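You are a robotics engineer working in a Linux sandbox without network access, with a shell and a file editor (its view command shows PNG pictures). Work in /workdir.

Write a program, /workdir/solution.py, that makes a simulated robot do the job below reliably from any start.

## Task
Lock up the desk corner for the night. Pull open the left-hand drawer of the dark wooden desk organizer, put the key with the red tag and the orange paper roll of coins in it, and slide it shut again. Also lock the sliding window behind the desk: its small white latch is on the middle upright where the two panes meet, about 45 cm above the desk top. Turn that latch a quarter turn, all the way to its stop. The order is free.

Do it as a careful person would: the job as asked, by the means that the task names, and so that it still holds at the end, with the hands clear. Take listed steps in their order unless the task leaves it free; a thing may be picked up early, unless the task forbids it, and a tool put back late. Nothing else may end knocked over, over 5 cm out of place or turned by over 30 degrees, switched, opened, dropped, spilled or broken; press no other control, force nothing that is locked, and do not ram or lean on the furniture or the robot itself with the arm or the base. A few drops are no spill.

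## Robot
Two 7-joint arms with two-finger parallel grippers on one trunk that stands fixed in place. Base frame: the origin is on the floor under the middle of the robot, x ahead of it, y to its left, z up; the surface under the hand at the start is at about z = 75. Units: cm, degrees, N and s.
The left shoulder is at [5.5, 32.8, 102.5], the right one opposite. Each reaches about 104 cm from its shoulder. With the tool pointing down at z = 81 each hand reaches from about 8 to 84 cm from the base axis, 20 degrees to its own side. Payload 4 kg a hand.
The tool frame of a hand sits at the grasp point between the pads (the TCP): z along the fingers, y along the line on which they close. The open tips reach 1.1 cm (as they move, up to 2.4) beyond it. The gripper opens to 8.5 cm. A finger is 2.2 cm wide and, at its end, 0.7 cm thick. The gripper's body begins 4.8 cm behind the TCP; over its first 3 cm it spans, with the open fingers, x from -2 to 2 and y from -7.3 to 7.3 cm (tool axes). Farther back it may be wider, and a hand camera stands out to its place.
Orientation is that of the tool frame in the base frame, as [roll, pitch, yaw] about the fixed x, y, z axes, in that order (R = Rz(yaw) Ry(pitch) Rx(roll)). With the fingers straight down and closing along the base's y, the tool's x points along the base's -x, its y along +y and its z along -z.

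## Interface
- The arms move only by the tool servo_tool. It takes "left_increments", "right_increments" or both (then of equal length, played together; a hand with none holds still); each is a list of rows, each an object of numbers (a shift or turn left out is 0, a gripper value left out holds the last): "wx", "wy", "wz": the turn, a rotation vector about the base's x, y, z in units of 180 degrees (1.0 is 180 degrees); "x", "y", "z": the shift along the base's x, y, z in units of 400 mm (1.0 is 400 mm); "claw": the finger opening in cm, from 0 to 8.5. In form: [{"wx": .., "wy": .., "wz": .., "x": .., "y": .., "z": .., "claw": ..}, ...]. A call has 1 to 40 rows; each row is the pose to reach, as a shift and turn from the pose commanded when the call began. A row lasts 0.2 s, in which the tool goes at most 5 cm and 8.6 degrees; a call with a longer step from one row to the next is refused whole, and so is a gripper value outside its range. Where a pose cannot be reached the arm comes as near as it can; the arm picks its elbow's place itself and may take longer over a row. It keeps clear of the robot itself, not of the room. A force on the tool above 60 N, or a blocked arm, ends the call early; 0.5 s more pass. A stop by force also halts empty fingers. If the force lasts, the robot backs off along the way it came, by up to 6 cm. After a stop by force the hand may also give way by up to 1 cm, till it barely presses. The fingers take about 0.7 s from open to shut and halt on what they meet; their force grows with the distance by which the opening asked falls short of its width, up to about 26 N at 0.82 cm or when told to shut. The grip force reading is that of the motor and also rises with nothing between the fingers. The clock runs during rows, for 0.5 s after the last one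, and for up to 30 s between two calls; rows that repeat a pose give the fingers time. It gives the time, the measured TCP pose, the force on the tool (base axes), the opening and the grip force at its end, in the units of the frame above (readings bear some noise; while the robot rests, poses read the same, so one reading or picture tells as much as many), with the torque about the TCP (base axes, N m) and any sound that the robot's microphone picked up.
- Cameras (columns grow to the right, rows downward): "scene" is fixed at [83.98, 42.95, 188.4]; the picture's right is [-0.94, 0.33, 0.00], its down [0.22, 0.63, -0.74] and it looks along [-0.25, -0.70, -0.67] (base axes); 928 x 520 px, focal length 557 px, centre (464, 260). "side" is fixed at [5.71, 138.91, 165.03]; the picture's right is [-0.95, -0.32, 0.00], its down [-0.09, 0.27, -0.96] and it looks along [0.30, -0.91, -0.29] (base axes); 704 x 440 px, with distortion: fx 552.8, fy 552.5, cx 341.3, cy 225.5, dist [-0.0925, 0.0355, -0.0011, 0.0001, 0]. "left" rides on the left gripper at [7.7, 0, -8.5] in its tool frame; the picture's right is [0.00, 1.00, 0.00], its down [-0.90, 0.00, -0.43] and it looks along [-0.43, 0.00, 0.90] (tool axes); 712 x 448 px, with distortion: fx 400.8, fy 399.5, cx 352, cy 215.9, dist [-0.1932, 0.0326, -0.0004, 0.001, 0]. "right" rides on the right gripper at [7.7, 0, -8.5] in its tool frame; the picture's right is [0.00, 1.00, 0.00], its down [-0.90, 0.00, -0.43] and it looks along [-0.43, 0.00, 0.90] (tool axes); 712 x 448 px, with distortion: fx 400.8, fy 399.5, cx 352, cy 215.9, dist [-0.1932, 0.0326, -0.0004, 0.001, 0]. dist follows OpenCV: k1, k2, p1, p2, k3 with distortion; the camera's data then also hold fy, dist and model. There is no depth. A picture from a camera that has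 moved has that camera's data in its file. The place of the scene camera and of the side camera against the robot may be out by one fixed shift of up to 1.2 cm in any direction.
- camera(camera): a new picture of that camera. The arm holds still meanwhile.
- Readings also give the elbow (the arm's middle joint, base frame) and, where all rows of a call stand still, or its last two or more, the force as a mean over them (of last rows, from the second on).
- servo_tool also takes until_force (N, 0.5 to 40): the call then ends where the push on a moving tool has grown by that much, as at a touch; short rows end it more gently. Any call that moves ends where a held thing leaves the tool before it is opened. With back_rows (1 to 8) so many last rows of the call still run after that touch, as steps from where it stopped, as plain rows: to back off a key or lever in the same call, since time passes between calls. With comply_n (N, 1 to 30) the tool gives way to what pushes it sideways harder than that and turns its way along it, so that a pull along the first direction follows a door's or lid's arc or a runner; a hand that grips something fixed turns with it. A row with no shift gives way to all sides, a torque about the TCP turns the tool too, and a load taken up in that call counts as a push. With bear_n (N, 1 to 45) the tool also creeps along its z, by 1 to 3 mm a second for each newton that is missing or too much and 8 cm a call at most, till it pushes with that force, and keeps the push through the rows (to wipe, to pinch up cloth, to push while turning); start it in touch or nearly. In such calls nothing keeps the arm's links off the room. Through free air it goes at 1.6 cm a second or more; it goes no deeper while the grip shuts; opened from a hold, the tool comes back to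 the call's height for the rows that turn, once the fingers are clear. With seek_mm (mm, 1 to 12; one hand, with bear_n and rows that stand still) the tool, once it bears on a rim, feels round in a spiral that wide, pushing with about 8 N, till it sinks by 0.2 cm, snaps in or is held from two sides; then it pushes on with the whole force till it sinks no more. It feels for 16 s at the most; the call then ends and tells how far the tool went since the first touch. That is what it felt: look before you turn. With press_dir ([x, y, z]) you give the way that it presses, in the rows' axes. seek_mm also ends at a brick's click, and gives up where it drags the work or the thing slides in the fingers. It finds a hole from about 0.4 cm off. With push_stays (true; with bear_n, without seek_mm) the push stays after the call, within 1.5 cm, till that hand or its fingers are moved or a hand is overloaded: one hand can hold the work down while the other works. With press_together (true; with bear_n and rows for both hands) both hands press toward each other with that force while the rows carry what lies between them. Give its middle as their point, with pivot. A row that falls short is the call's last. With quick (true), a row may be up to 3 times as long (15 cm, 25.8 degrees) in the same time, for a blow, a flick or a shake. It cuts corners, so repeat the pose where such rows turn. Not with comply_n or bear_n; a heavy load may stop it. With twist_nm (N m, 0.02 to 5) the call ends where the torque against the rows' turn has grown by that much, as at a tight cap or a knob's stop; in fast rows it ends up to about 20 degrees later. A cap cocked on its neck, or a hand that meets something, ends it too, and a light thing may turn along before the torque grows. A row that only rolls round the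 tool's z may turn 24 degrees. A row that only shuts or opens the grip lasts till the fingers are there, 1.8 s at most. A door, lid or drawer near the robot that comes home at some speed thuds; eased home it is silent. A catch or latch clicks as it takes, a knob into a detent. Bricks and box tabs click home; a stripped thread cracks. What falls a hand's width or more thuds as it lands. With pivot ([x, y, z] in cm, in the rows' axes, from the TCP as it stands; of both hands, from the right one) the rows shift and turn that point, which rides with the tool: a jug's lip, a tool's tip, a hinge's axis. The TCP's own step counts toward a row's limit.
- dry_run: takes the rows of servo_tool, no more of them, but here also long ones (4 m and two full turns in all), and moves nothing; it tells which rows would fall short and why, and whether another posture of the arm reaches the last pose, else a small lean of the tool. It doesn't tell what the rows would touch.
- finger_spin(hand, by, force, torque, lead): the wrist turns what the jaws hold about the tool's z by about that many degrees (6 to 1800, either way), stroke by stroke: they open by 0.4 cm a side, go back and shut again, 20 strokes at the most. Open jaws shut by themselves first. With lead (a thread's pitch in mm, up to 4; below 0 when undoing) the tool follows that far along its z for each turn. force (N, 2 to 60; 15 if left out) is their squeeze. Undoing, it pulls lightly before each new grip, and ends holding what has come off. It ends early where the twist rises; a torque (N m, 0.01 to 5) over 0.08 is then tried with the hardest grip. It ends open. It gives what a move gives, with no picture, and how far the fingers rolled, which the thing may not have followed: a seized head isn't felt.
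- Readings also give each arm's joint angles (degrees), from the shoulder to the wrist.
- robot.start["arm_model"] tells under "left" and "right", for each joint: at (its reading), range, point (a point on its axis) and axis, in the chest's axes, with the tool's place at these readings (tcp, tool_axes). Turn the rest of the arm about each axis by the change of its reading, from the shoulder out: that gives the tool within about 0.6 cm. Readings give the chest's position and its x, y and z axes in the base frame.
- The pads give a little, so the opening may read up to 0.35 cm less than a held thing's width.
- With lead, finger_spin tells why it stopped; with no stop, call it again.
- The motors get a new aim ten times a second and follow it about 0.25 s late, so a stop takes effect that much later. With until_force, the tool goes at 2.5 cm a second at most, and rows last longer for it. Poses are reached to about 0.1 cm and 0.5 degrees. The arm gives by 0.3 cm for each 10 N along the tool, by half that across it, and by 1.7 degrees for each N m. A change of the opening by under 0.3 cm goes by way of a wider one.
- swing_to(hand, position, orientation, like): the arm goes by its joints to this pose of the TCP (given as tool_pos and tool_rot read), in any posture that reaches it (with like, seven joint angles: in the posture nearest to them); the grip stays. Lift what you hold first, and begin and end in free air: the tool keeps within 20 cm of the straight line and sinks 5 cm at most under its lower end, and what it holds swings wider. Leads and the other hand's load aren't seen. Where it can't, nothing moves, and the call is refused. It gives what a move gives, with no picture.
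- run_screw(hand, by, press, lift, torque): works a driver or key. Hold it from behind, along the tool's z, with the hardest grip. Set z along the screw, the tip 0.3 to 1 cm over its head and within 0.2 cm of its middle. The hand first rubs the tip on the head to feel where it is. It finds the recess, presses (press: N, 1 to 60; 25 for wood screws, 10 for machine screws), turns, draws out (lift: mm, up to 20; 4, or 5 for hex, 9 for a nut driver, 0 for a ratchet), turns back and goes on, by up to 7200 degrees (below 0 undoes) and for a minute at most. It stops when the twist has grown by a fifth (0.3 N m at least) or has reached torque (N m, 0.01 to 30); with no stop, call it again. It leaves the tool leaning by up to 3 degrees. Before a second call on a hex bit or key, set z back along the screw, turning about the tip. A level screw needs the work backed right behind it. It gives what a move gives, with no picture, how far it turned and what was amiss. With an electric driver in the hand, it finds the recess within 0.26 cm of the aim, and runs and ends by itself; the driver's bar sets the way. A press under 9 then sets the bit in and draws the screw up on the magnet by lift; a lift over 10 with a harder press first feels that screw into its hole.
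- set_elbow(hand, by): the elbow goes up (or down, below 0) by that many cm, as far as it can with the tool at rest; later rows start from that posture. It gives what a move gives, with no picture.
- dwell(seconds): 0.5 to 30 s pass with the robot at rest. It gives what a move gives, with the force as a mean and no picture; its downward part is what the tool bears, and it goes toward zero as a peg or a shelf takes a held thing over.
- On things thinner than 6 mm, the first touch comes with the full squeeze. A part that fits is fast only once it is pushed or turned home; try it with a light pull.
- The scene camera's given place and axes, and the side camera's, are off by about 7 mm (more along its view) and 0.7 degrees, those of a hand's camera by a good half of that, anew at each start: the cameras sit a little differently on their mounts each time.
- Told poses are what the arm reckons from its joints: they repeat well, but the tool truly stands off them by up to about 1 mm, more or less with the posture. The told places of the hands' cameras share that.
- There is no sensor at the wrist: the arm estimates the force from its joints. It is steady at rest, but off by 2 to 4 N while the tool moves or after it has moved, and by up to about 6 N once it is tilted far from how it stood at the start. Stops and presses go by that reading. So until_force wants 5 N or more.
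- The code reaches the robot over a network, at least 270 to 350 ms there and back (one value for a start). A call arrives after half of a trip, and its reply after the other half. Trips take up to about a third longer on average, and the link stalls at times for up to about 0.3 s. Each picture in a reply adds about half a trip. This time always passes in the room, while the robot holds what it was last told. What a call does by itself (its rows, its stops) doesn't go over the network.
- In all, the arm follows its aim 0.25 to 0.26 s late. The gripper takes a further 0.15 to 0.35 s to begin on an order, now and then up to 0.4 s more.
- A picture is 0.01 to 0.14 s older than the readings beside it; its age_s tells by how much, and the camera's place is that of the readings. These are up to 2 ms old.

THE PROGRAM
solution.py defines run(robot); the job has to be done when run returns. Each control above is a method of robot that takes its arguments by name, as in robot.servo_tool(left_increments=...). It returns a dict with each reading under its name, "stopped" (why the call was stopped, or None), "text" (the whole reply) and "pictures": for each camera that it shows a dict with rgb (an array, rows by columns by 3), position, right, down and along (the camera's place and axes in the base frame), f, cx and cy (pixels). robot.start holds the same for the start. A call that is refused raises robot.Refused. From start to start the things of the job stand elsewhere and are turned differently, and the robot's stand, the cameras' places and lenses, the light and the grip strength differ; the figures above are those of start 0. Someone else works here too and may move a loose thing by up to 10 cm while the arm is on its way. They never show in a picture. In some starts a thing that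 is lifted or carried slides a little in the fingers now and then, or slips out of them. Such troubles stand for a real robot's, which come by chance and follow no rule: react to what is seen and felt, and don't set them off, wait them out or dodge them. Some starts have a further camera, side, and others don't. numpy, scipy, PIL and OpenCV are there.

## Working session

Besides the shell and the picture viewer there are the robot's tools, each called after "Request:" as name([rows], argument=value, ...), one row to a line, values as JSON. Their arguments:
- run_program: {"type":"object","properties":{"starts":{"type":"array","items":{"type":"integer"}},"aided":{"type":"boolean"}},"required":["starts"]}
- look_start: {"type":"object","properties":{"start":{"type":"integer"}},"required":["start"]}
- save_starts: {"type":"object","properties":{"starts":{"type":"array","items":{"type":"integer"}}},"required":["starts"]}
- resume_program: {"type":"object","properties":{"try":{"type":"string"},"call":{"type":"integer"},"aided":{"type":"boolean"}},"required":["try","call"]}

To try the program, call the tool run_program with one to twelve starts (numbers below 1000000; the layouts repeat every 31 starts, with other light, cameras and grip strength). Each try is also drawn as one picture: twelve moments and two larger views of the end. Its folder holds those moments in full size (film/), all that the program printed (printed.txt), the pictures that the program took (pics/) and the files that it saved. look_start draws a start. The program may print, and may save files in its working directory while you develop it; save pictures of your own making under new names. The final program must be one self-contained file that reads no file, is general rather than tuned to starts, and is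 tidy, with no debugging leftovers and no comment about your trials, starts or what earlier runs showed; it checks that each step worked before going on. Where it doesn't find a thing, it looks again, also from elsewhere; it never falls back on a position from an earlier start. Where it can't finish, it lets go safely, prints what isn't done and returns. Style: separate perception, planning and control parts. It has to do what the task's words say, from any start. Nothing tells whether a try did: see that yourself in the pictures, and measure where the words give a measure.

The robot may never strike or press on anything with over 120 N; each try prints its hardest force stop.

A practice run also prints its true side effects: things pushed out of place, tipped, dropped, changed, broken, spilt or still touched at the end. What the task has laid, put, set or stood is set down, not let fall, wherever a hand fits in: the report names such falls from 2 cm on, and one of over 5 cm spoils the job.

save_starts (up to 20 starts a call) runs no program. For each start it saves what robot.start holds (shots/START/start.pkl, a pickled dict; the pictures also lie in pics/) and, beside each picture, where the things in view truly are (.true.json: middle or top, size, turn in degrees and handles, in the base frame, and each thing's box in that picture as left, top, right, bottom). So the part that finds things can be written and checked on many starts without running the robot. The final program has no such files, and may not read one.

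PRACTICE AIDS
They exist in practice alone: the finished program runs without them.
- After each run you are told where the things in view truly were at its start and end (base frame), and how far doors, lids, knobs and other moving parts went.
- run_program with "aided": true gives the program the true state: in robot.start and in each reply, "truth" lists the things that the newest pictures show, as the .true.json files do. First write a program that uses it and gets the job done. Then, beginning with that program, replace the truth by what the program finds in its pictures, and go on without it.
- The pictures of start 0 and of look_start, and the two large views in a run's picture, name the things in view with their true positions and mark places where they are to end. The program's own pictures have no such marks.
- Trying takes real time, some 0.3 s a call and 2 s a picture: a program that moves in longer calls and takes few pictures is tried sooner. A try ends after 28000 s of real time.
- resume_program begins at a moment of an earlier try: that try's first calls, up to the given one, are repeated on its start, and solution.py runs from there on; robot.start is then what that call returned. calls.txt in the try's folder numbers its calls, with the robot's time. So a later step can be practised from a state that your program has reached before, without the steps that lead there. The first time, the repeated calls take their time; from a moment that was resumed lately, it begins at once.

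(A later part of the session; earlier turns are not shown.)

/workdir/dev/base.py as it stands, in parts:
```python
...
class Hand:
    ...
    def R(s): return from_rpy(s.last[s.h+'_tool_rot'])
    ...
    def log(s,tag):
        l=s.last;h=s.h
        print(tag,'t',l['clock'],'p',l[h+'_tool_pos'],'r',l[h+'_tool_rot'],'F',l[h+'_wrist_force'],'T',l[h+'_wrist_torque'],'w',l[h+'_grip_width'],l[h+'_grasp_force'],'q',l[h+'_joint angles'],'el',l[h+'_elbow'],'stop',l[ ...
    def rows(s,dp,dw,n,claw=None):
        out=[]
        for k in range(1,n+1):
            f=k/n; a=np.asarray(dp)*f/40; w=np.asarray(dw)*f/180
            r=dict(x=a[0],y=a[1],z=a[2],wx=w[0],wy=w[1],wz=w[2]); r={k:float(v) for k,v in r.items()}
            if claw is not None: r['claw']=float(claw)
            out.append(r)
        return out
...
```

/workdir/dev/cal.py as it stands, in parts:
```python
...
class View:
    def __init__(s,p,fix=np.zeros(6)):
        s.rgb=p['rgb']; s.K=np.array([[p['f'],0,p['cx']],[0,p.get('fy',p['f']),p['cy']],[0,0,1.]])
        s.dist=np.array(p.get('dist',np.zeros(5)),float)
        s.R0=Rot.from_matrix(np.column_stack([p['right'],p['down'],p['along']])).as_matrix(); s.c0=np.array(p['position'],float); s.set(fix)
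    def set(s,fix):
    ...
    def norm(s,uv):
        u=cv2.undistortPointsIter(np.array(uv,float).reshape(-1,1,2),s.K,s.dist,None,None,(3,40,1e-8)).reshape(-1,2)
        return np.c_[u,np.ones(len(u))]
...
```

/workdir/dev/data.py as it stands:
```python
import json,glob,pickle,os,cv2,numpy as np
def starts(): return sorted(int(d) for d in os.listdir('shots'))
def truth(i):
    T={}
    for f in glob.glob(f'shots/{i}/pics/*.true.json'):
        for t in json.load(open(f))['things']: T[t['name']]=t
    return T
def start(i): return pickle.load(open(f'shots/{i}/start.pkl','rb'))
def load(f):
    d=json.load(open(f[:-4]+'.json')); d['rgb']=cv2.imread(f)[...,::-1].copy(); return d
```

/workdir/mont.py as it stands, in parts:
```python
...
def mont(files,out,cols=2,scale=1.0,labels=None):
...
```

View /workdir/tmp/a.png

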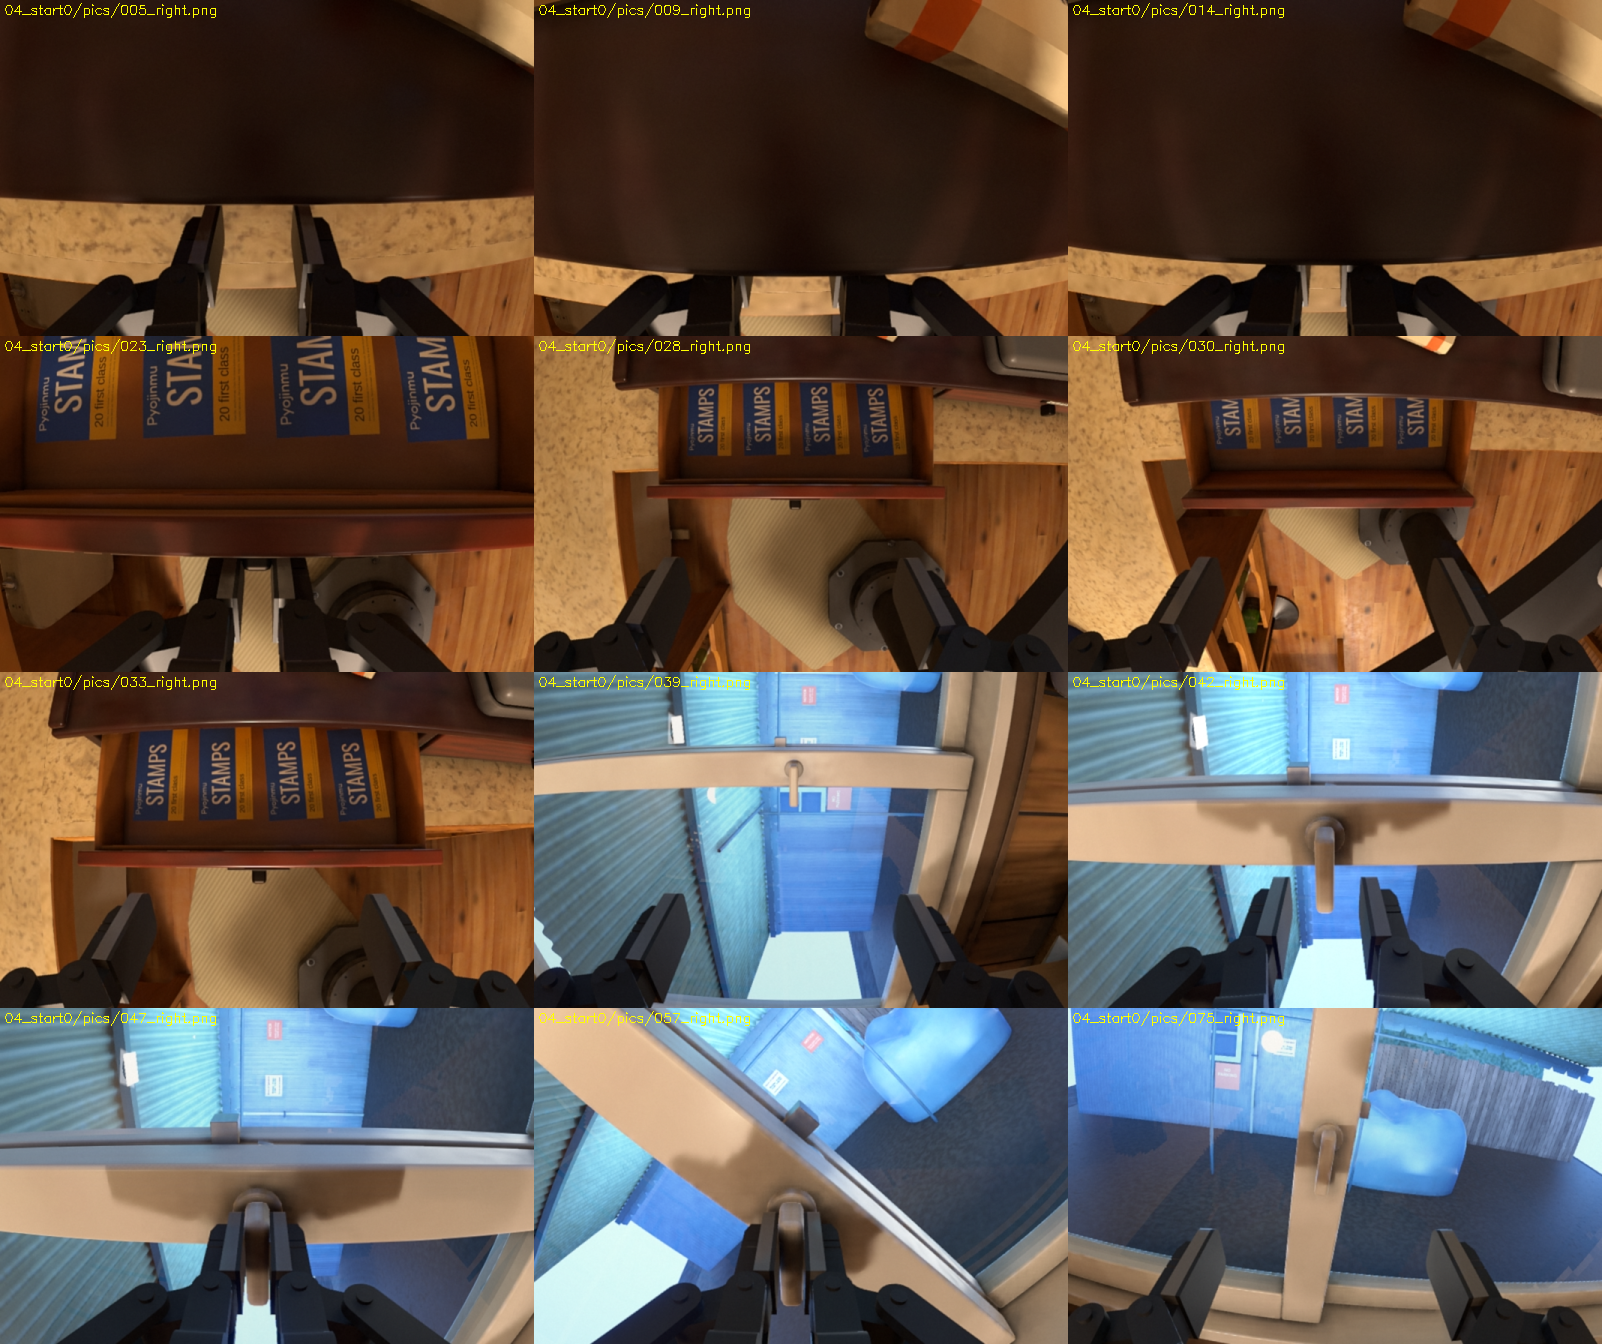

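```bash
cd /workdir && cat > dev/f1.py <<'E'
import sys; sys.path.insert(0,'.'); sys.path.insert(0,'dev')
from data import *; from mont import mont
ims=[]
for i in [0,1,3,5,37,44,66,74]:
    p=start(i)['pictures']['right']; im=p['rgb'][...,::-1]
    print(i,im.shape,p['f'],p['cx'],p['cy'],p.get('dist'))
    h,w=im.shape[:2]
    c=np.hstack([im[260:448,90:240],im[260:448,450:600]])
    ims.append((255*(c/255.)**0.6).astype('u1'))
mont(ims,'tmp/a.png',2,2.5,labels=[0,1,3,5,37,44,66,74])
E
python3 dev/f1.py; python3 -c "
import sys; sys.path.insert(0,'dev')
from data import *
for i in starts():
    s=start(i); p=s['pictures']['right']; print(i,p['rgb'].shape,round(p['f']),round(p['cx']),round(p['cy']),list(s['pictures']),s['right_grip_width'],s['left_tool_pos'],s['right_tool_pos'])
" | head -24
```

```text
0 (448, 712, 3) 400.8 352.0 215.9 [-0.1932  0.0326 -0.0004  0.001   0.    ]
1 (448, 712, 3) 400.8 352.0 215.9 [-0.1932  0.0326 -0.0004  0.001   0.    ]
3 (448, 712, 3) 400.8 352.0 215.9 [-0.1932  0.0326 -0.0004  0.001   0.    ]
5 (448, 712, 3) 400.8 352.0 215.9 [-0.1932  0.0326 -0.0004  0.001   0.    ]
37 (448, 712, 3) 400.8 352.0 215.9 [-0.1932  0.0326 -0.0004  0.001   0.    ]
44 (448, 712, 3) 400.8 352.0 215.9 [-0.1932  0.0326 -0.0004  0.001   0.    ]
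66 (448, 712, 3) 400.8 352.0 215.9 [-0.1932  0.0326 -0.0004  0.001   0.    ]
74 (448, 712, 3) 400.8 352.0 215.9 [-0.1932  0.0326 -0.0004  0.001   0.    ]
0 (448, 712, 3) 401 352 216 ['scene', 'right', 'left', 'side'] 8.53 [37.39, 33.52, 112.96] [37.41, -33.61, 112.98]
1 (448, 712, 3) 401 352 216 ['scene', 'right', 'left', 'side'] 8.51 [37.36, 33.57, 112.95] [37.34, -33.51, 112.9]
2 (448, 712, 3) 401 352 216 ['scene', 'right', 'left', 'side'] 8.53 [37.36, 33.56, 112.98] [37.4, -33.55, 112.92]
3 (448, 712, 3) 401 352 216 ['scene', 'right', 'left', 'side'] 8.52 [37.34, 33.53, 112.96] [16.37, -65.56, 112.98]
4 (448, 712, 3) 401 352 216 ['scene', 'right', 'left', 'side'] 8.53 [37.34, 33.56, 112.93] [37.33, -33.48, 112.9]
5 (448, 712, 3) 401 352 216 ['scene', 'right', 'left', 'side'] 8.52 [37.37, 33.49, 112.95] [37.4, -33.5, 112.93]
6 (448, 712, 3) 401 352 216 ['scene', 'right', 'left', 'side'] 8.51 [37.34, 33.51, 112.93] [16.36, -65.54, 112.92]
7 (448, 712, 3) 401 352 216 ['scene', 'right', 'left', 'side'] 8.51 [37.37, 33.52, 112.92] [37.37, -33.51, 112.89]
8 (448, 712, 3) 401 352 216 ['scene', 'right', 'left', 'side'] 8.53 [37.37, 33.57, 112.93] [37.35, -33.56, 112.92]
9 (448, 712, 3) 401 352 216 ['scene', 'right', 'left', 'side'] 8.53 [37.37, 33.51, 112.93] [37.41, -33.52, 112.95]
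10 (448, 712, 3) 401 352 216 ['scene', 'right', 'left', 'side'] 8.52 [37.28, 33.53, 112.92] [37.35, -33.58, 112.87]
11 (448, 712, 3) 401 352 216 ['scene', 'right', 'left', 'side'] 8.53 [37.38, 33.52, 112.95] [37.37, -33.52, 112.94]
12 (448, 712, 3) 401 352 216 ['scene', 'right', 'left', 'side'] 8.51 [37.33, 33.6, 112.91] [37.35, -33.51, 112.9]
13 (448, 712, 3) 401 352 216 ['scene', 'right', 'left', 'side'] 8.51 [37.37, 33.59, 112.93] [37.37, -33.54, 112.93]
14 (448, 712, 3) 401 352 216 ['scene', 'right', 'left', 'side'] 8.51 [37.36, 33.54, 112.92] [37.39, -33.5, 112.94]
15 (448, 712, 3) 401 352 216 ['scene', 'right', 'left', 'side'] 8.53 [37.37, 33.53, 112.93] [37.44, -33.5, 113.01]
16 (448, 712, 3) 401 352 216 ['scene', 'right', 'left', 'side'] 8.52 [37.41, 33.54, 112.95] [37.45, -33.45, 112.92]
17 (448, 712, 3) 401 352 216 ['scene', 'right', 'left', 'side'] 8.5 [37.34, 33.44, 112.99] [37.33, -33.53, 112.93]
18 (448, 712, 3) 401 352 216 ['scene', 'right', 'left', 'side'] 8.51 [37.38, 33.58, 112.9] [37.35, -33.56, 112.92]
19 (448, 712, 3) 401 352 216 ['scene', 'right', 'left', 'side'] 8.52 [37.3, 33.55, 112.94] [37.35, -33.56, 112.9]
31 (448, 712, 3) 401 352 216 ['scene', 'right', 'left', 'side'] 8.51 [37.46, 33.49, 112.97] [37.38, -33.54, 112.93]
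32 (448, 712, 3) 401 352 216 ['scene', 'right', 'left', 'side'] 8.51 [37.34, 33.51, 112.92] [37.4, -33.52, 112.98]
33 (448, 712, 3) 401 352 216 ['scene', 'right', 'left', 'side'] 8.53 [37.38, 33.47, 112.97] [37.36, -33.54, 112.93]
34 (448, 712, 3) 401 352 216 ['scene', 'right', 'left', 'side'] 8.51 [37.39, 33.51, 112.93] [16.36, -65.55, 112.93]
```

View /workdir/tmp/a.png

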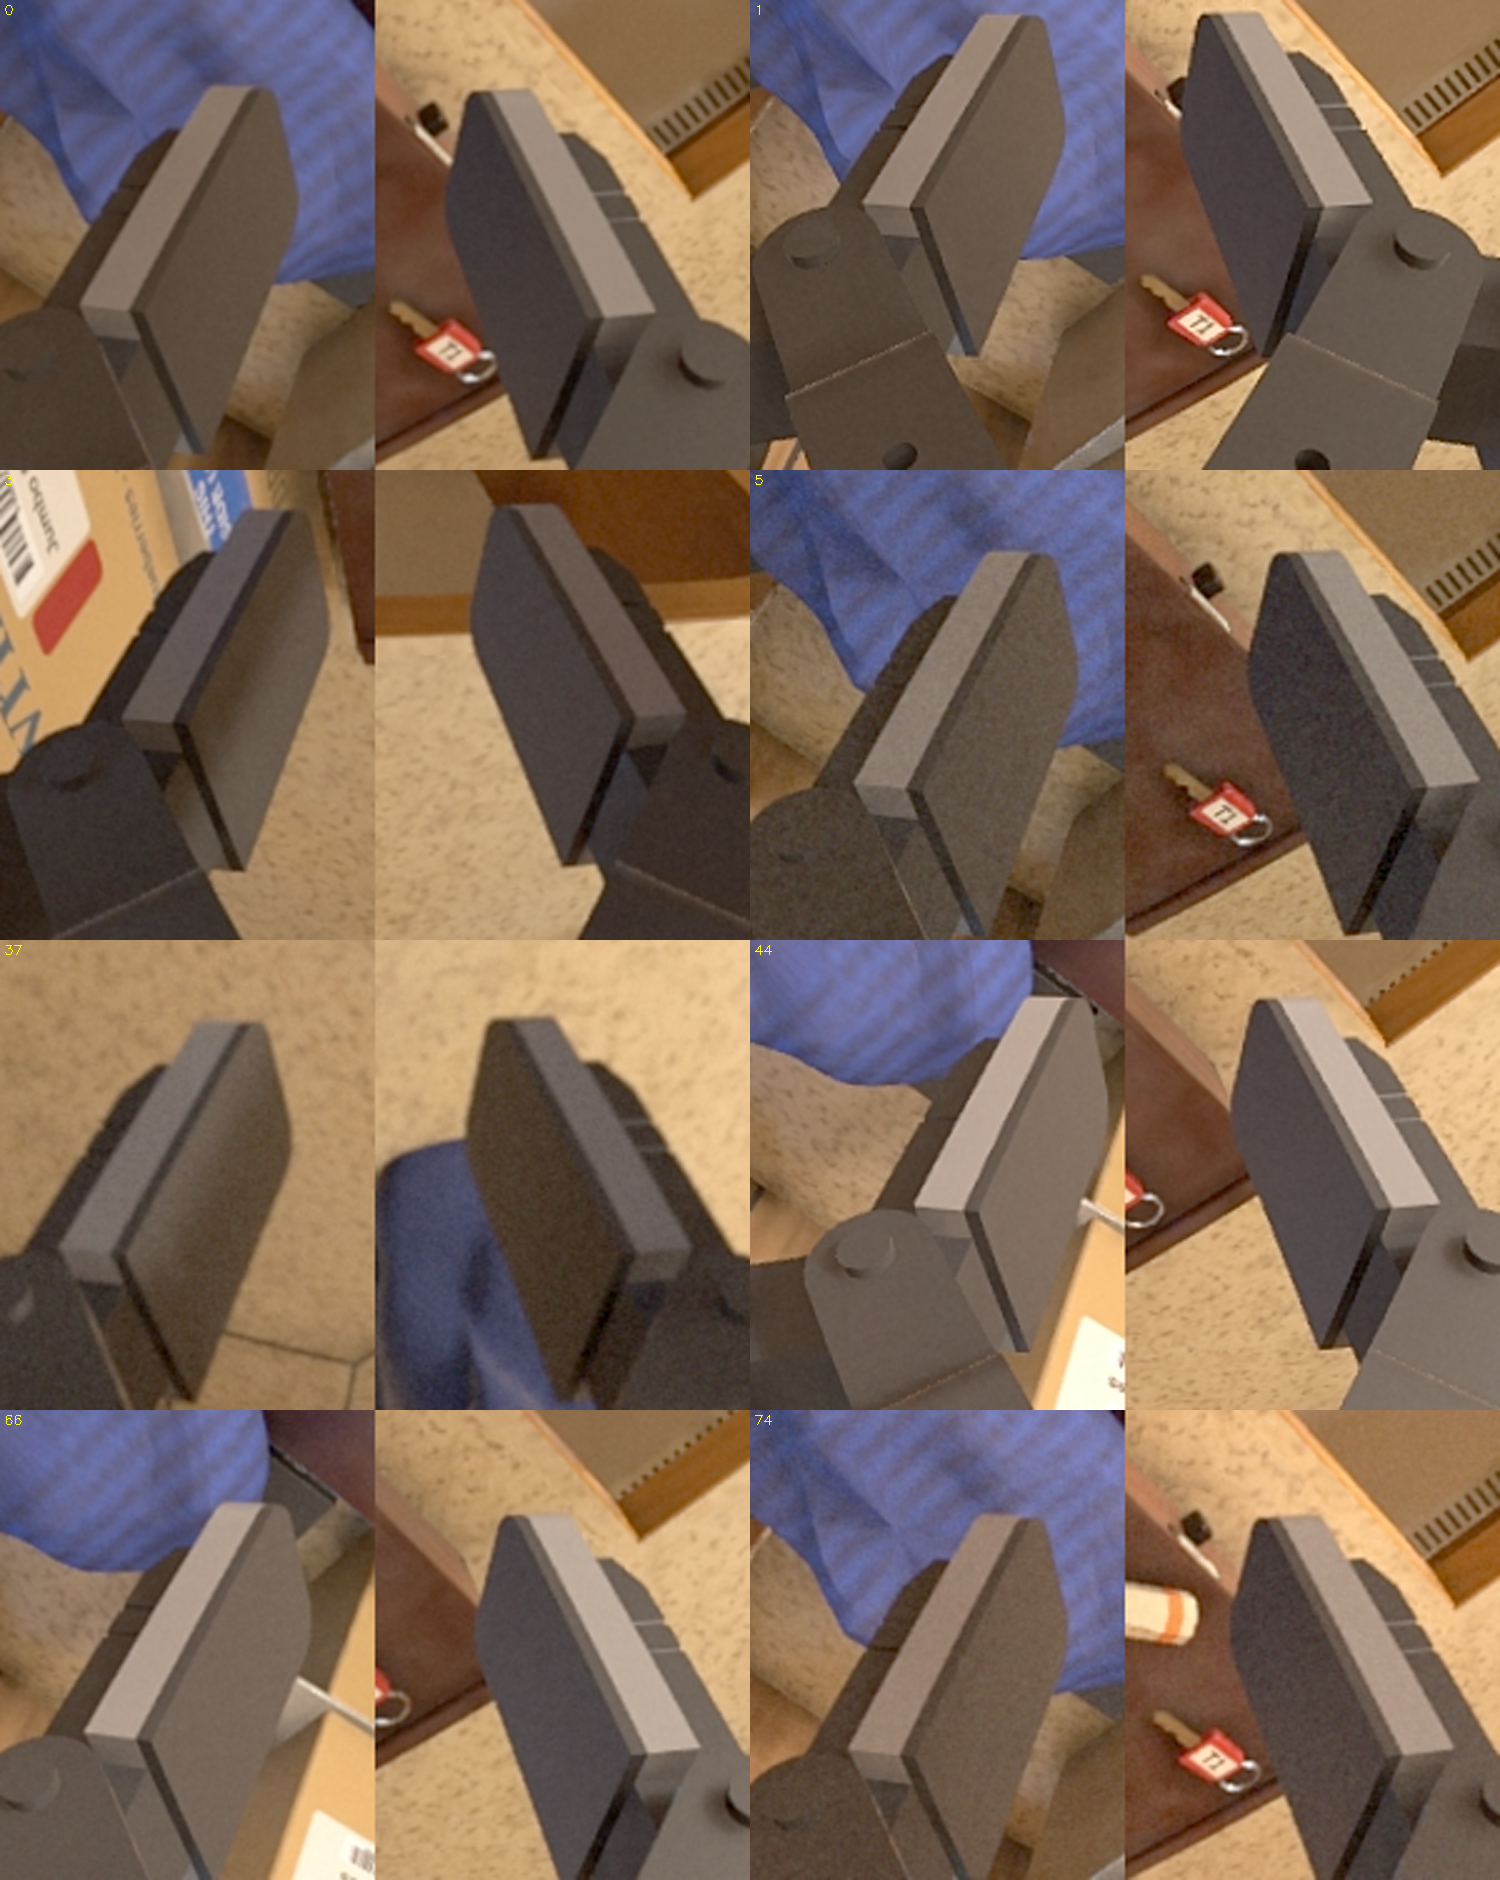

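```bash
cd /workdir && mkdir -p src && cat > src/a_head.py <<'E'
"""Lock up the desk corner: key and coin roll into the left drawer, drawer shut, window latched.

The file has four parts: geometry, perception, planning and control. Units are cm, degrees and N.
"""
import warnings

import cv2
import numpy as np
from scipy import ndimage
from scipy.optimize import minimize
from scipy.spatial.transform import Rotation

# ======================================================================================
# Geometry
# ======================================================================================

UP = np.array([0.0, 0.0, 1.0])
OPEN = 8.5


def unit(v):
    v = np.asarray(v, float)
    return v / np.linalg.norm(v)


def level(v):
    """The horizontal unit vector along v."""
    return unit([v[0], v[1], 0.0])


def heading(degrees):
    return np.array([np.cos(np.radians(degrees)), np.sin(np.radians(degrees)), 0.0])


def spin(axis, degrees):
    return Rotation.from_rotvec(unit(axis) * np.radians(degrees)).as_matrix()


def turn_between(start, end):
    """Rotation vector, in degrees, that takes one orientation to another."""
    return np.degrees(Rotation.from_matrix(end @ start.T).as_rotvec())


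def frame(z, x):
    """Tool orientation with the fingers along z and the camera towards x."""
    z = unit(z)
    x = unit(x - z * np.dot(x, z))
    return np.column_stack([x, np.cross(z, x), z])


def from_angles(angles):
    return Rotation.from_euler('xyz', angles, degrees=True).as_matrix()


def to_angles(orientation):
    with warnings.catch_warnings():
        warnings.simplefilter('ignore')
        return Rotation.from_matrix(orientation).as_euler('xyz', degrees=True)


def tip_reach(opening):
    """How far the finger tips stand beyond the TCP: they swing forward as they close."""
    return 2.4 - 0.93 * (5.7 - np.sqrt(5.7 ** 2 - (opening / 2 - 0.5) ** 2))


def span(low, high, step):
    return np.arange(low, high + step / 2, step)

E
cat > src/b_view.py <<'E'

# ======================================================================================
# Perception
# ======================================================================================

class View:
    """A picture with its camera model. `shift` corrects the camera's place, in its own axes."""

    def __init__(self, picture, shift=(0.0, 0.0, 0.0)):
        self.rgb = np.asarray(picture['rgb'], np.float32)
        self.focal = np.array([picture['f'], picture.get('fy', picture['f'])], float)
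        self.centre = np.array([picture['cx'], picture['cy']], float)
        self.lens = np.array(picture.get('dist', np.zeros(5)), float)
        axes = np.column_stack([picture['right'], picture['down'], picture['along']])
        self.axes = Rotation.from_matrix(axes).as_matrix()
        self.place = np.array(picture['position'], float) + self.axes @ np.asarray(shift, float)
        self.size = np.array(self.rgb.shape[1::-1])
        self.valid = np.ones(self.rgb.shape[:2], np.float32)

    def pixels(self, local):
        """Pixels of points given in the camera's axes; far outside where they can't be seen."""
        depth = np.maximum(local[..., 2], 1e-3)
        x, y = local[..., 0] / depth, local[..., 1] / depth
        square = x * x + y * y
        k1, k2, p1, p2, k3 = self.lens
        gain = 1 + square * (k1 + square * (k2 + square * k3))
        u = x * gain + 2 * p1 * x * y + p2 * (square + 2 * x * x)
        v = y * gain + p1 * (square + 2 * y * y) + 2 * p2 * x * y
        pixels = np.stack([u, v], -1) * self.focal + self.centre
        return np.where((square < 3.0)[..., None], pixels, -1e4)

    def project(self, points):
        return self.pixels((np.asarray(points, float) - self.place) @ self.axes)

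    def sample(self, points):
        """Colours at a grid of points in the room, and which of them are in sight."""
        pixels = self.project(points).astype(np.float32)
        colours = cv2.remap(self.rgb, pixels, None, cv2.INTER_LINEAR)
        return colours, cv2.remap(self.valid, pixels, None, cv2.INTER_LINEAR) > 0.99

    def plane(self, origin, across, down, columns, rows):
        """The picture as it lies on a plane."""
        return self.sample(origin + columns[None, :, None] * across + rows[:, None, None] * down)

    def slide(self, point, onto, normal):
        """Where the line of sight through a point meets a plane."""
        ray = point - self.place
        return self.place + ray * np.dot(onto - self.place, normal) / np.dot(ray, normal)

    def hide_fingers(self, tcp, tool, opening):
        """Marks the pixels that the hand's own fingers cover."""
        half, tip = opening / 2, tip_reach(opening)
        pad = [(x, half + y, z) for x in (-1.15, 1.15) for y in (-0.05, 0.8) for z in (tip + 0.05, tip - 4)]
        pad += [(x, half + 1.4, z) for x in (-0.9, 0.9) for z in (tip - 1.0, tip - 4)]
        link = [(x, y, z) for x in (-2, 2)
                for y, z in ((half + 0.5, tip - 3.6), (half + 3.4, tip - 4), (0.3, -6), (6.5, -6))]
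        for side in (-1, 1):
            for corners in (pad, link):
                points = tcp + (np.array(corners) * [1, side, 1]) @ tool.T
                local = (points - self.place) @ self.axes
                local[:, :2] = np.clip(local[:, :2], -1.2 * local[:, 2:], 1.2 * local[:, 2:])
                cv2.fillConvexPoly(self.valid, cv2.convexHull(self.pixels(local).astype(np.int32)), 0)


def pad_edges(opening):
    """Points on the edges of both finger pads that the hand's camera sees, with the edges' directions."""
    half, tip = opening / 2, tip_reach(opening)
    inner, outer, back = half + 0.13, half + 0.75, tip - 3.75
    edges = [((1.1, outer, back + 0.3), (1.1, outer, tip - 0.2)),
             ((1.1, inner, back + 0.3), (1.1, inner, tip - 0.2)),
             ((1.1, inner + 0.1, tip), (1.1, outer - 0.1, tip)),
             ((1.1, inner + 0.1, back), (1.1, outer - 0.1, back)),
             ((-1.1, half, back + 0.8), (-1.1, half, tip - 0.6)),
             ((-0.6, half, tip), (0.7, half, tip))]
    steps = np.linspace(0, 1, 7)[:, None]
    points, directions = [], []
    for side in (-1, 1):
        for a, b in np.array(edges) * [1, side, 1]:
            points.append(a + (b - a) * steps)
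            directions.append(np.tile(unit(b - a), (len(steps), 1)))
    return np.vstack(points), np.vstack(directions)


def camera_shift(pictures, tcp, tool, opening):
    """How far the hand's camera sits from its told place, from where it sees the finger pads.

    The pictures are taken with the same opening; tcp and tool belong to the first of them."""
    view = View(pictures[0])
    points, directions = pad_edges(opening)
    local = (tcp + points @ tool.T - view.place) @ view.axes
    along = view.pixels(local + 0.1 * directions @ tool.T @ view.axes) - view.pixels(local)
    normals = along[:, ::-1] * [1, -1] / np.linalg.norm(along, axis=1, keepdims=True)
    logs = [np.log(np.asarray(picture['rgb'], np.float32) + 25) for picture in pictures]

    def fit_at(blur):
        slopes = []
        for image in logs:
            image = cv2.GaussianBlur(image, (0, 0), blur)
            slopes.append(np.stack([cv2.Scharr(image, -1, 1, 0), cv2.Scharr(image, -1, 0, 1)], -1) * blur / 32)
        slopes = np.concatenate(slopes, 2)

        def fit(shifts):
            pixels = np.clip(view.pixels(local - shifts[:, None]), 0, view.size - 1.01)
            (u, v), (du, dv) = np.moveaxis(pixels.astype(int), -1, 0), np.moveaxis(pixels % 1, -1, 0)
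            du, dv = du[..., None, None], dv[..., None, None]
            slope = ((slopes[v, u] * (1 - du) + slopes[v, u + 1] * du) * (1 - dv)
                     + (slopes[v + 1, u] * (1 - du) + slopes[v + 1, u + 1] * du) * dv)
            across = np.abs(np.einsum('spcd,pd->spc', slope, normals))
            lengthwise = np.abs(np.einsum('spcd,pd->spc', slope, normals[:, ::-1] * [1, -1]))
            return (np.sqrt(across + 0.01) - np.sqrt(lengthwise + 0.01)).mean((1, 2))
        return fit

    coarse, fine = fit_at(2.0), fit_at(1.0)
    steps = span(-1.0, 1.0, 0.1)
    grid = np.stack(np.meshgrid(steps, steps, steps[::2]), -1).reshape(-1, 3)
    scores = np.concatenate([coarse(part) for part in np.array_split(grid, 10)])
    results = [minimize(lambda s: -fine(s[None])[0], seed, method='Nelder-Mead',
                        options=dict(initial_simplex=seed + 0.05 * np.eye(4, 3), xatol=0.003, fatol=1e-4))
               for seed in grid[np.argsort(-scores)[:5]]]
    best = min(results, key=lambda result: result.fun)
    return best.x, -best.fun

E
cat > dev/t_cal.py <<'E'
import sys,time; sys.path.insert(0,'.'); sys.path.insert(0,'dev')
from data import *; from mont import mont
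for f in ('a_head','b_view'): exec(open(f'src/{f}.py').read())
np.set_printoptions(precision=2,suppress=True,linewidth=200)
ims=[];S=[]
for i in starts():
  s=start(i)
  for h in ('right','left'):
    p=s['pictures'][h]; tcp=np.array(s[h+'_tool_pos']); R=from_angles(s[h+'_tool_rot']); w=s[h+'_grip_width']
    t=time.time(); sh,sc=camera_shift([p],tcp,R,w); S.append(np.r_[sh,sc])
    if h=='right': print(i,sh,round(sc,3),round(time.time()-t,2))
    if h=='right' and i in [0,1,3,5,37,44,66,74]:
        v=View(p,sh); v.hide_fingers(tcp,R,w); im=(255*(p['rgb'][...,::-1]/255.)**0.6).astype('u1'); im=cv2.resize(im,None,fx=2.5,fy=2.5,interpolation=cv2.INTER_CUBIC)
        for u in v.project(tcp+pad_edges(w)[0]@R.T): cv2.circle(im,tuple(((u+.5)*2.5-.5).round().astype(int)),1,(0,255,0),-1)
        cs,_=cv2.findContours(cv2.resize(v.valid,None,fx=2.5,fy=2.5).astype('u1'),cv2.RETR_LIST,cv2.CHAIN_APPROX_NONE); cv2.drawContours(im,cs,-1,(255,0,255),1)
        ims.append(np.hstack([im[650:,225:600],im[650:,1125:1500]]))
S=np.array(S); print(S.mean(0),S.std(0),S.min(0),S.max(0), np.sort(S[:,3])[:8]*10); print(np.sort(np.linalg.norm(S[:,:3]-S[:,:3].mean(0),axis=1)))
mont(ims,'tmp/a.png',2,1)
E
python3 dev/t_cal.py
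```

```text
0 [ 0.35 -0.29  0.04] 0.14 0.38
1 [ 0.38  0.56 -0.56] 0.135 0.22
2 [ 0.32 -0.35 -0.87] 0.149 0.28
3 [-0.2   0.05  0.11] 0.138 0.31
4 [-0.37  0.51  0.63] 0.154 0.22
5 [-0.32 -0.18  0.58] 0.148 0.22
6 [ 0.07 -0.3   0.69] 0.156 0.23
7 [-0.07 -0.08 -0.35] 0.138 0.22
8 [ 0.31  0.16 -0.02] 0.155 0.22
9 [0.28 0.02 0.14] 0.148 0.21
10 [-0.16  0.06  0.69] 0.166 0.21
11 [-0.48 -0.45  0.85] 0.131 0.21
12 [ 0.27 -0.17 -0.11] 0.143 0.22
13 [0.25 0.15 0.84] 0.159 0.23
14 [0.06 0.25 0.19] 0.151 0.22
15 [-0.26  0.07 -0.51] 0.144 0.22
16 [ 0.21  0.13 -0.3 ] 0.147 0.21
17 [-0.11 -0.05  0.6 ] 0.175 0.22
18 [ 0.05 -0.32  0.37] 0.145 0.21
19 [-0.36 -0.14  0.09] 0.155 0.22
31 [ 0.48  0.02 -0.2 ] 0.125 0.21
32 [ 0.34  0.27 -0.59] 0.136 0.25
33 [ 0.06 -0.33 -0.89] 0.145 0.22
34 [0.28 0.28 0.45] 0.156 0.21
35 [ 0.18 -0.45  0.04] 0.156 0.22
36 [ 0.32 -0.27  0.53] 0.137 0.21
37 [ 0.21 -0.38  0.57] 0.153 0.22
38 [ 0.24  0.01 -0.67] 0.138 0.22
39 [-0.11 -0.14  0.45] 0.147 0.22
40 [-0.6  -0.13  0.32] 0.155 0.26
41 [-0.    0.   -0.29] 0.166 0.22
42 [ 0.08 -0.17 -0.03] 0.138 0.2
43 [ 0.13  0.11 -0.22] 0.143 0.22
44 [-0.46 -0.07 -0.5 ] 0.173 0.29
45 [-0.28  0.06  0.27] 0.153 0.21
46 [-0.35  0.17 -0.66] 0.162 0.22
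47 [0.45 0.35 0.47] 0.14 0.22
48 [-0.36  0.19 -0.03] 0.175 0.22
49 [0.32 0.07 0.3 ] 0.151 0.22
50 [-0.21  0.03  0.43] 0.146 0.22
62 [ 0.43 -0.13 -0.51] 0.144 0.23
63 [ 0.07 -0.06 -0.22] 0.155 0.21
64 [0.2 0.1 0.3] 0.155 0.21
65 [ 0.2  -0.36  0.09] 0.15 0.2
66 [ 0.02 -0.36  0.47] 0.145 0.21
67 [ 0.11 -0.53  0.18] 0.135 0.21
68 [-0.16  0.14  0.23] 0.161 0.22
69 [-0.12  0.31 -0.81] 0.159 0.21
70 [ 0.45 -0.05 -0.42] 0.135 0.22
71 [ 0.07  0.19 -0.72] 0.137 0.22
72 [-0.33 -0.24  0.01] 0.147 0.22
73 [0.38 0.   0.8 ] 0.141 0.23
74 [-0.19 -0.5   0.38] 0.149 0.23
75 [ 0.45 -0.04 -0.33] 0.154 0.23
76 [0.08 0.27 0.38] 0.135 0.23
77 [0.42 0.2  0.58] 0.136 0.22
78 [-0.42 -0.16  0.37] 0.143 0.22
79 [-0.04 -0.11  1.08] 0.169 0.22
80 [ 0.18  0.16 -0.74] 0.163 0.22
81 [ 0.13 -0.16 -0.25] 0.144 0.22
[ 0.03 -0.04  0.01  0.16] [0.25 0.25 0.49 0.02] [-0.6  -0.69 -1.16  0.13] [0.52 0.56 1.13 0.2 ] [1.25 1.31 1.35 1.35 1.35 1.35 1.36 1.36]
[0.06 0.1  0.13 0.15 0.16 0.19 0.19 0.23 0.23 0.24 0.25 0.26 0.28 0.29 0.29 0.3  0.3  0.31 0.31 0.32 0.32 0.33 0.33 0.34 0.34 0.34 0.34 0.34 0.34 0.36 0.36 0.36 0.37 0.38 0.38 0.38 0.38 0.4  0.4
 0.41 0.41 0.41 0.41 0.42 0.44 0.44 0.45 0.45 0.45 0.45 0.46 0.46 0.47 0.47 0.47 0.47 0.47 0.48 0.49 0.5  0.5  0.52 0.53 0.53 0.54 0.56 0.56 0.56 0.59 0.59 0.6  0.6  0.61 0.61 0.62 0.63 0.64 0.64
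 0.64 0.67 0.67 0.68 0.68 0.7  0.71 0.71 0.71 0.72 0.72 0.73 0.73 0.74 0.75 0.75 0.76 0.77 0.77 0.79 0.79 0.8  0.81 0.85 0.86 0.87 0.87 0.87 0.88 0.89 0.9  0.9  0.92 0.93 0.95 0.98 0.99 1.06 1.07
 1.07 1.13 1.18]
```

View /workdir/tmp/a.png

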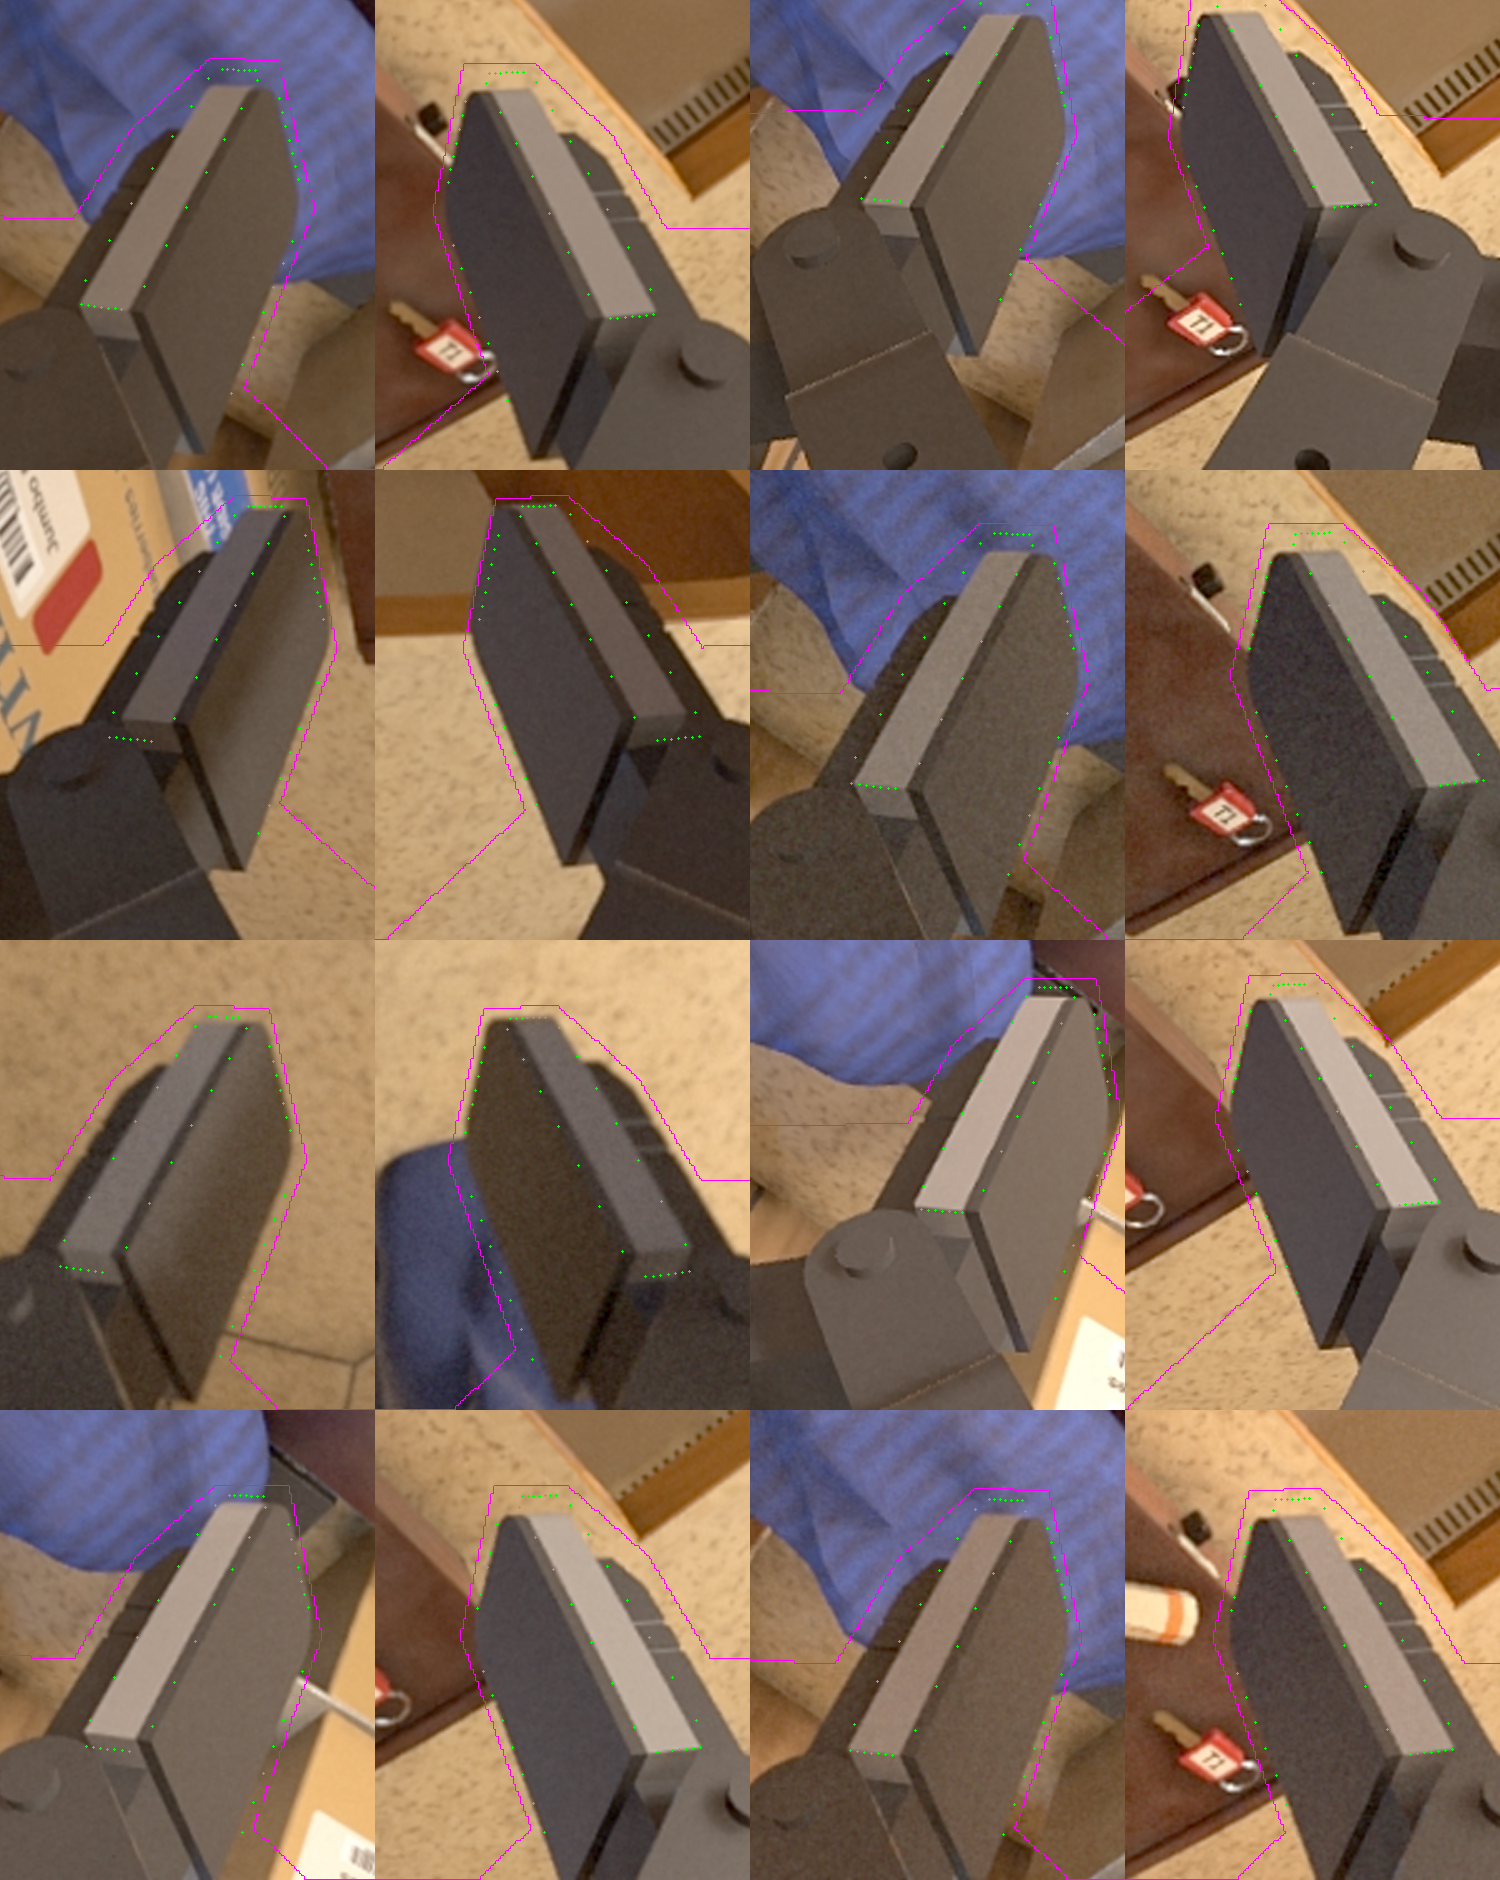

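```bash
cd /workdir && cat > dev/t_cal2.py <<'E'
import sys,time; sys.path.insert(0,'.'); sys.path.insert(0,'dev')
from data import *; from mont import mont
for f in ('a_head','b_view'): exec(open(f'src/{f}.py').read())
np.set_printoptions(precision=3,suppress=True,linewidth=200)
M=np.array([1.1,-1.1,0.13,0.72,-0.3,-3.7,-0.1,0.0,0.0])
def model(M,opening):
    xs,xf,yi,yo,zt,zb,ztf,sl,yf=M
    half, tip = opening / 2, tip_reach(opening)
    inner, outer, back,t = half + yi, half + yo, tip +zb, tip+zt
    edges = [((xs, outer+sl, back + 0.3), (xs, outer, t - 0.2)),
             ((xs, inner+sl, back + 0.3), (xs, inner, t - 0.2)),
             ((xs, inner + 0.1, t), (xs, outer - 0.1, t)),
             ((xs, inner+sl + 0.1, back), (xs, outer+sl - 0.1, back)),
             ((xf, half+sl+yf, back + 0.8), (xf, half+yf, t - 0.5)),
             ((-0.6, half+yf, tip+ztf), (0.7, half+yf, tip+ztf))]
    steps = np.linspace(0, 1, 7)[:, None]
    points, directions = [], []
    for side in (-1, 1):
        for a, b in np.array(edges) * [1, side, 1]:
            points.append(a + (b - a) * steps)
            directions.append(np.tile(unit(b - a), (len(steps), 1)))
    return np.vstack(points), np.vstack(directions)
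pad_edges=lambda w: model(M,w)
D=[]
for i in starts():
  s=start(i)
  for h in ('right','left'):
    D.append((s['pictures'][h],np.array(s[h+'_tool_pos']),from_angles(s[h+'_tool_rot']),s[h+'_grip_width']))
from scipy.optimize import least_squares
def offsets(p,tcp,R,w,sh,rad):
    v=View(p,sh); P,d=model(M,w); u=v.project(tcp+P@R.T); a=v.project(tcp+(P+0.1*d)@R.T)-u; nn=a[:,::-1]*[1,-1]/np.linalg.norm(a,axis=1,keepdims=True)
    t=np.arange(-rad,rad+.01,.25); g=(u[:,None]+nn[:,None]*t[None,:,None]).astype('f4')
    im=cv2.GaussianBlur(np.log(v.rgb+25),(0,0),0.8); c=cv2.remap(im,g,None,cv2.INTER_CUBIC)
    e=np.abs(np.gradient(c,axis=1)).sum(2).reshape(12,7,-1).mean(1); k=e.argmax(1)
    return (u+nn*np.repeat(t[k],7)[:,None]),nn,e.max(1),(k>0)&(k<len(t)-1)
for it,rad in enumerate((4,3,2.5)):
    S=np.array([camera_shift([p],tcp,R,w)[0] for p,tcp,R,w in D]); 
    O=[offsets(*d,s,rad) for d,s in zip(D,S)]; V=[View(d[0]) for d in D]
    for v in V: v.rgb=v.valid=None
    def one(M,k,s):
        p,tcp,R,w=D[k]; u,nn,e,ok=O[k]; v=V[k]
        return (((v.pixels((tcp+model(M,w)[0]@R.T-v.place)@v.axes-s)-u)*nn).sum(1).reshape(12,7).mean(1))*ok*(e>0.02)
    for rep in range(3):
        A=[];b=[];G=[];g=[]
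        for k in range(len(D)):
            r=one(M,k,S[k]); Jm=np.array([(one(M+1e-3*e,k,S[k])-r)/1e-3 for e in np.eye(9)]).T; Js=np.array([(one(M,k,S[k]+1e-3*e)-r)/1e-3 for e in np.eye(3)]).T
            W=1/np.sqrt(1+(r/0.7)**2); r=r*W; Jm*=W[:,None]; Js*=W[:,None]
            Pi=np.linalg.pinv(Js); N=np.eye(12)-Js@Pi; A.append(N@Jm); b.append(-N@r); G.append(-Pi@Jm); g.append(-Pi@r)
        A=np.vstack(A+[300*np.mean(G,0)[1:],300*np.eye(9)[8:],300*np.array([[1,1,0,0,0,0,0,0,0]])*0.0]); b=np.r_[np.concatenate(b),-300*(S.mean(0)+np.mean(g,0))[1:],0,0]
        dM=np.linalg.lstsq(A,b,rcond=None)[0]; M=M+dM; S=S+np.array(g)+np.array(G)@dM
    r=np.array([one(M,k,S[k]) for k in range(len(D))])
    print(M,S.mean(0),S.std(0),np.median(np.abs(r),0),np.median(r,0))
ims=[]
for i in [0,1,3,5,37,44,66,74]:
        k=starts().index(i)*2; p,tcp,R,w=D[k]; sh=camera_shift([p],tcp,R,w)[0]; print(i,sh,S[k])
        v=View(p,sh); im=(255*(p['rgb'][...,::-1]/255.)**0.6).astype('u1'); im=cv2.resize(im,None,fx=2.5,fy=2.5,interpolation=cv2.INTER_CUBIC)
        for u in v.project(tcp+pad_edges(w)[0]@R.T): cv2.circle(im,tuple(((u+.5)*2.5-.5).round().astype(int)),1,(0,255,0),-1)
        ims.append(np.hstack([im[650:,225:600],im[650:,1125:1500]]))
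mont(ims,'tmp/a.png',2,1)
E
python3 dev/t_cal2.py
```

```text
[ 1.076 -1.085  0.168  0.694 -0.249 -3.693 -0.006  0.015  0.   ] [0.023 0.    0.   ] [0.249 0.244 0.474] [0.15  0.147 0.524 0.525 0.171 0.388 0.144 0.111 0.536 0.422 0.169 0.372] [-0.021  0.028  0.043  0.    -0.026  0.063 -0.025  0.    -0.036  0.085 -0.001 -0.098]
[ 1.076 -1.088  0.167  0.69  -0.246 -3.699  0.001  0.019  0.   ] [ 0.023 -0.    -0.   ] [0.248 0.244 0.474] [0.14  0.132 0.484 0.485 0.136 0.402 0.156 0.126 0.522 0.49  0.162 0.338] [-0.039  0.037 -0.07   0.     0.008  0.002 -0.018  0.028 -0.098  0.026  0.013 -0.072]
[ 1.075 -1.108  0.159  0.682 -0.245 -3.7   -0.005  0.041  0.   ] [ 0.025 -0.    -0.   ] [0.245 0.243 0.486] [0.165 0.147 0.487 0.516 0.142 0.334 0.13  0.107 0.506 0.495 0.182 0.341] [-0.007  0.017 -0.     0.     0.02  -0.029 -0.023  0.02  -0.04   0.018  0.016  0.016]
0 [ 0.356 -0.312  0.064] [ 0.361 -0.315  0.051]
1 [ 0.383  0.517 -0.619] [ 0.381  0.52  -0.609]
3 [-0.197  0.142 -0.135] [-0.192  0.15  -0.14 ]
5 [-0.324 -0.231  0.532] [-0.322 -0.233  0.522]
37 [ 0.2   -0.224  0.539] [ 0.197 -0.225  0.541]
44 [-0.426 -0.041 -0.425] [-0.421 -0.045 -0.432]
66 [ 0.053 -0.361  0.522] [ 0.055 -0.363  0.525]
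74 [-0.187 -0.513  0.395] [-0.189 -0.507  0.408]
```

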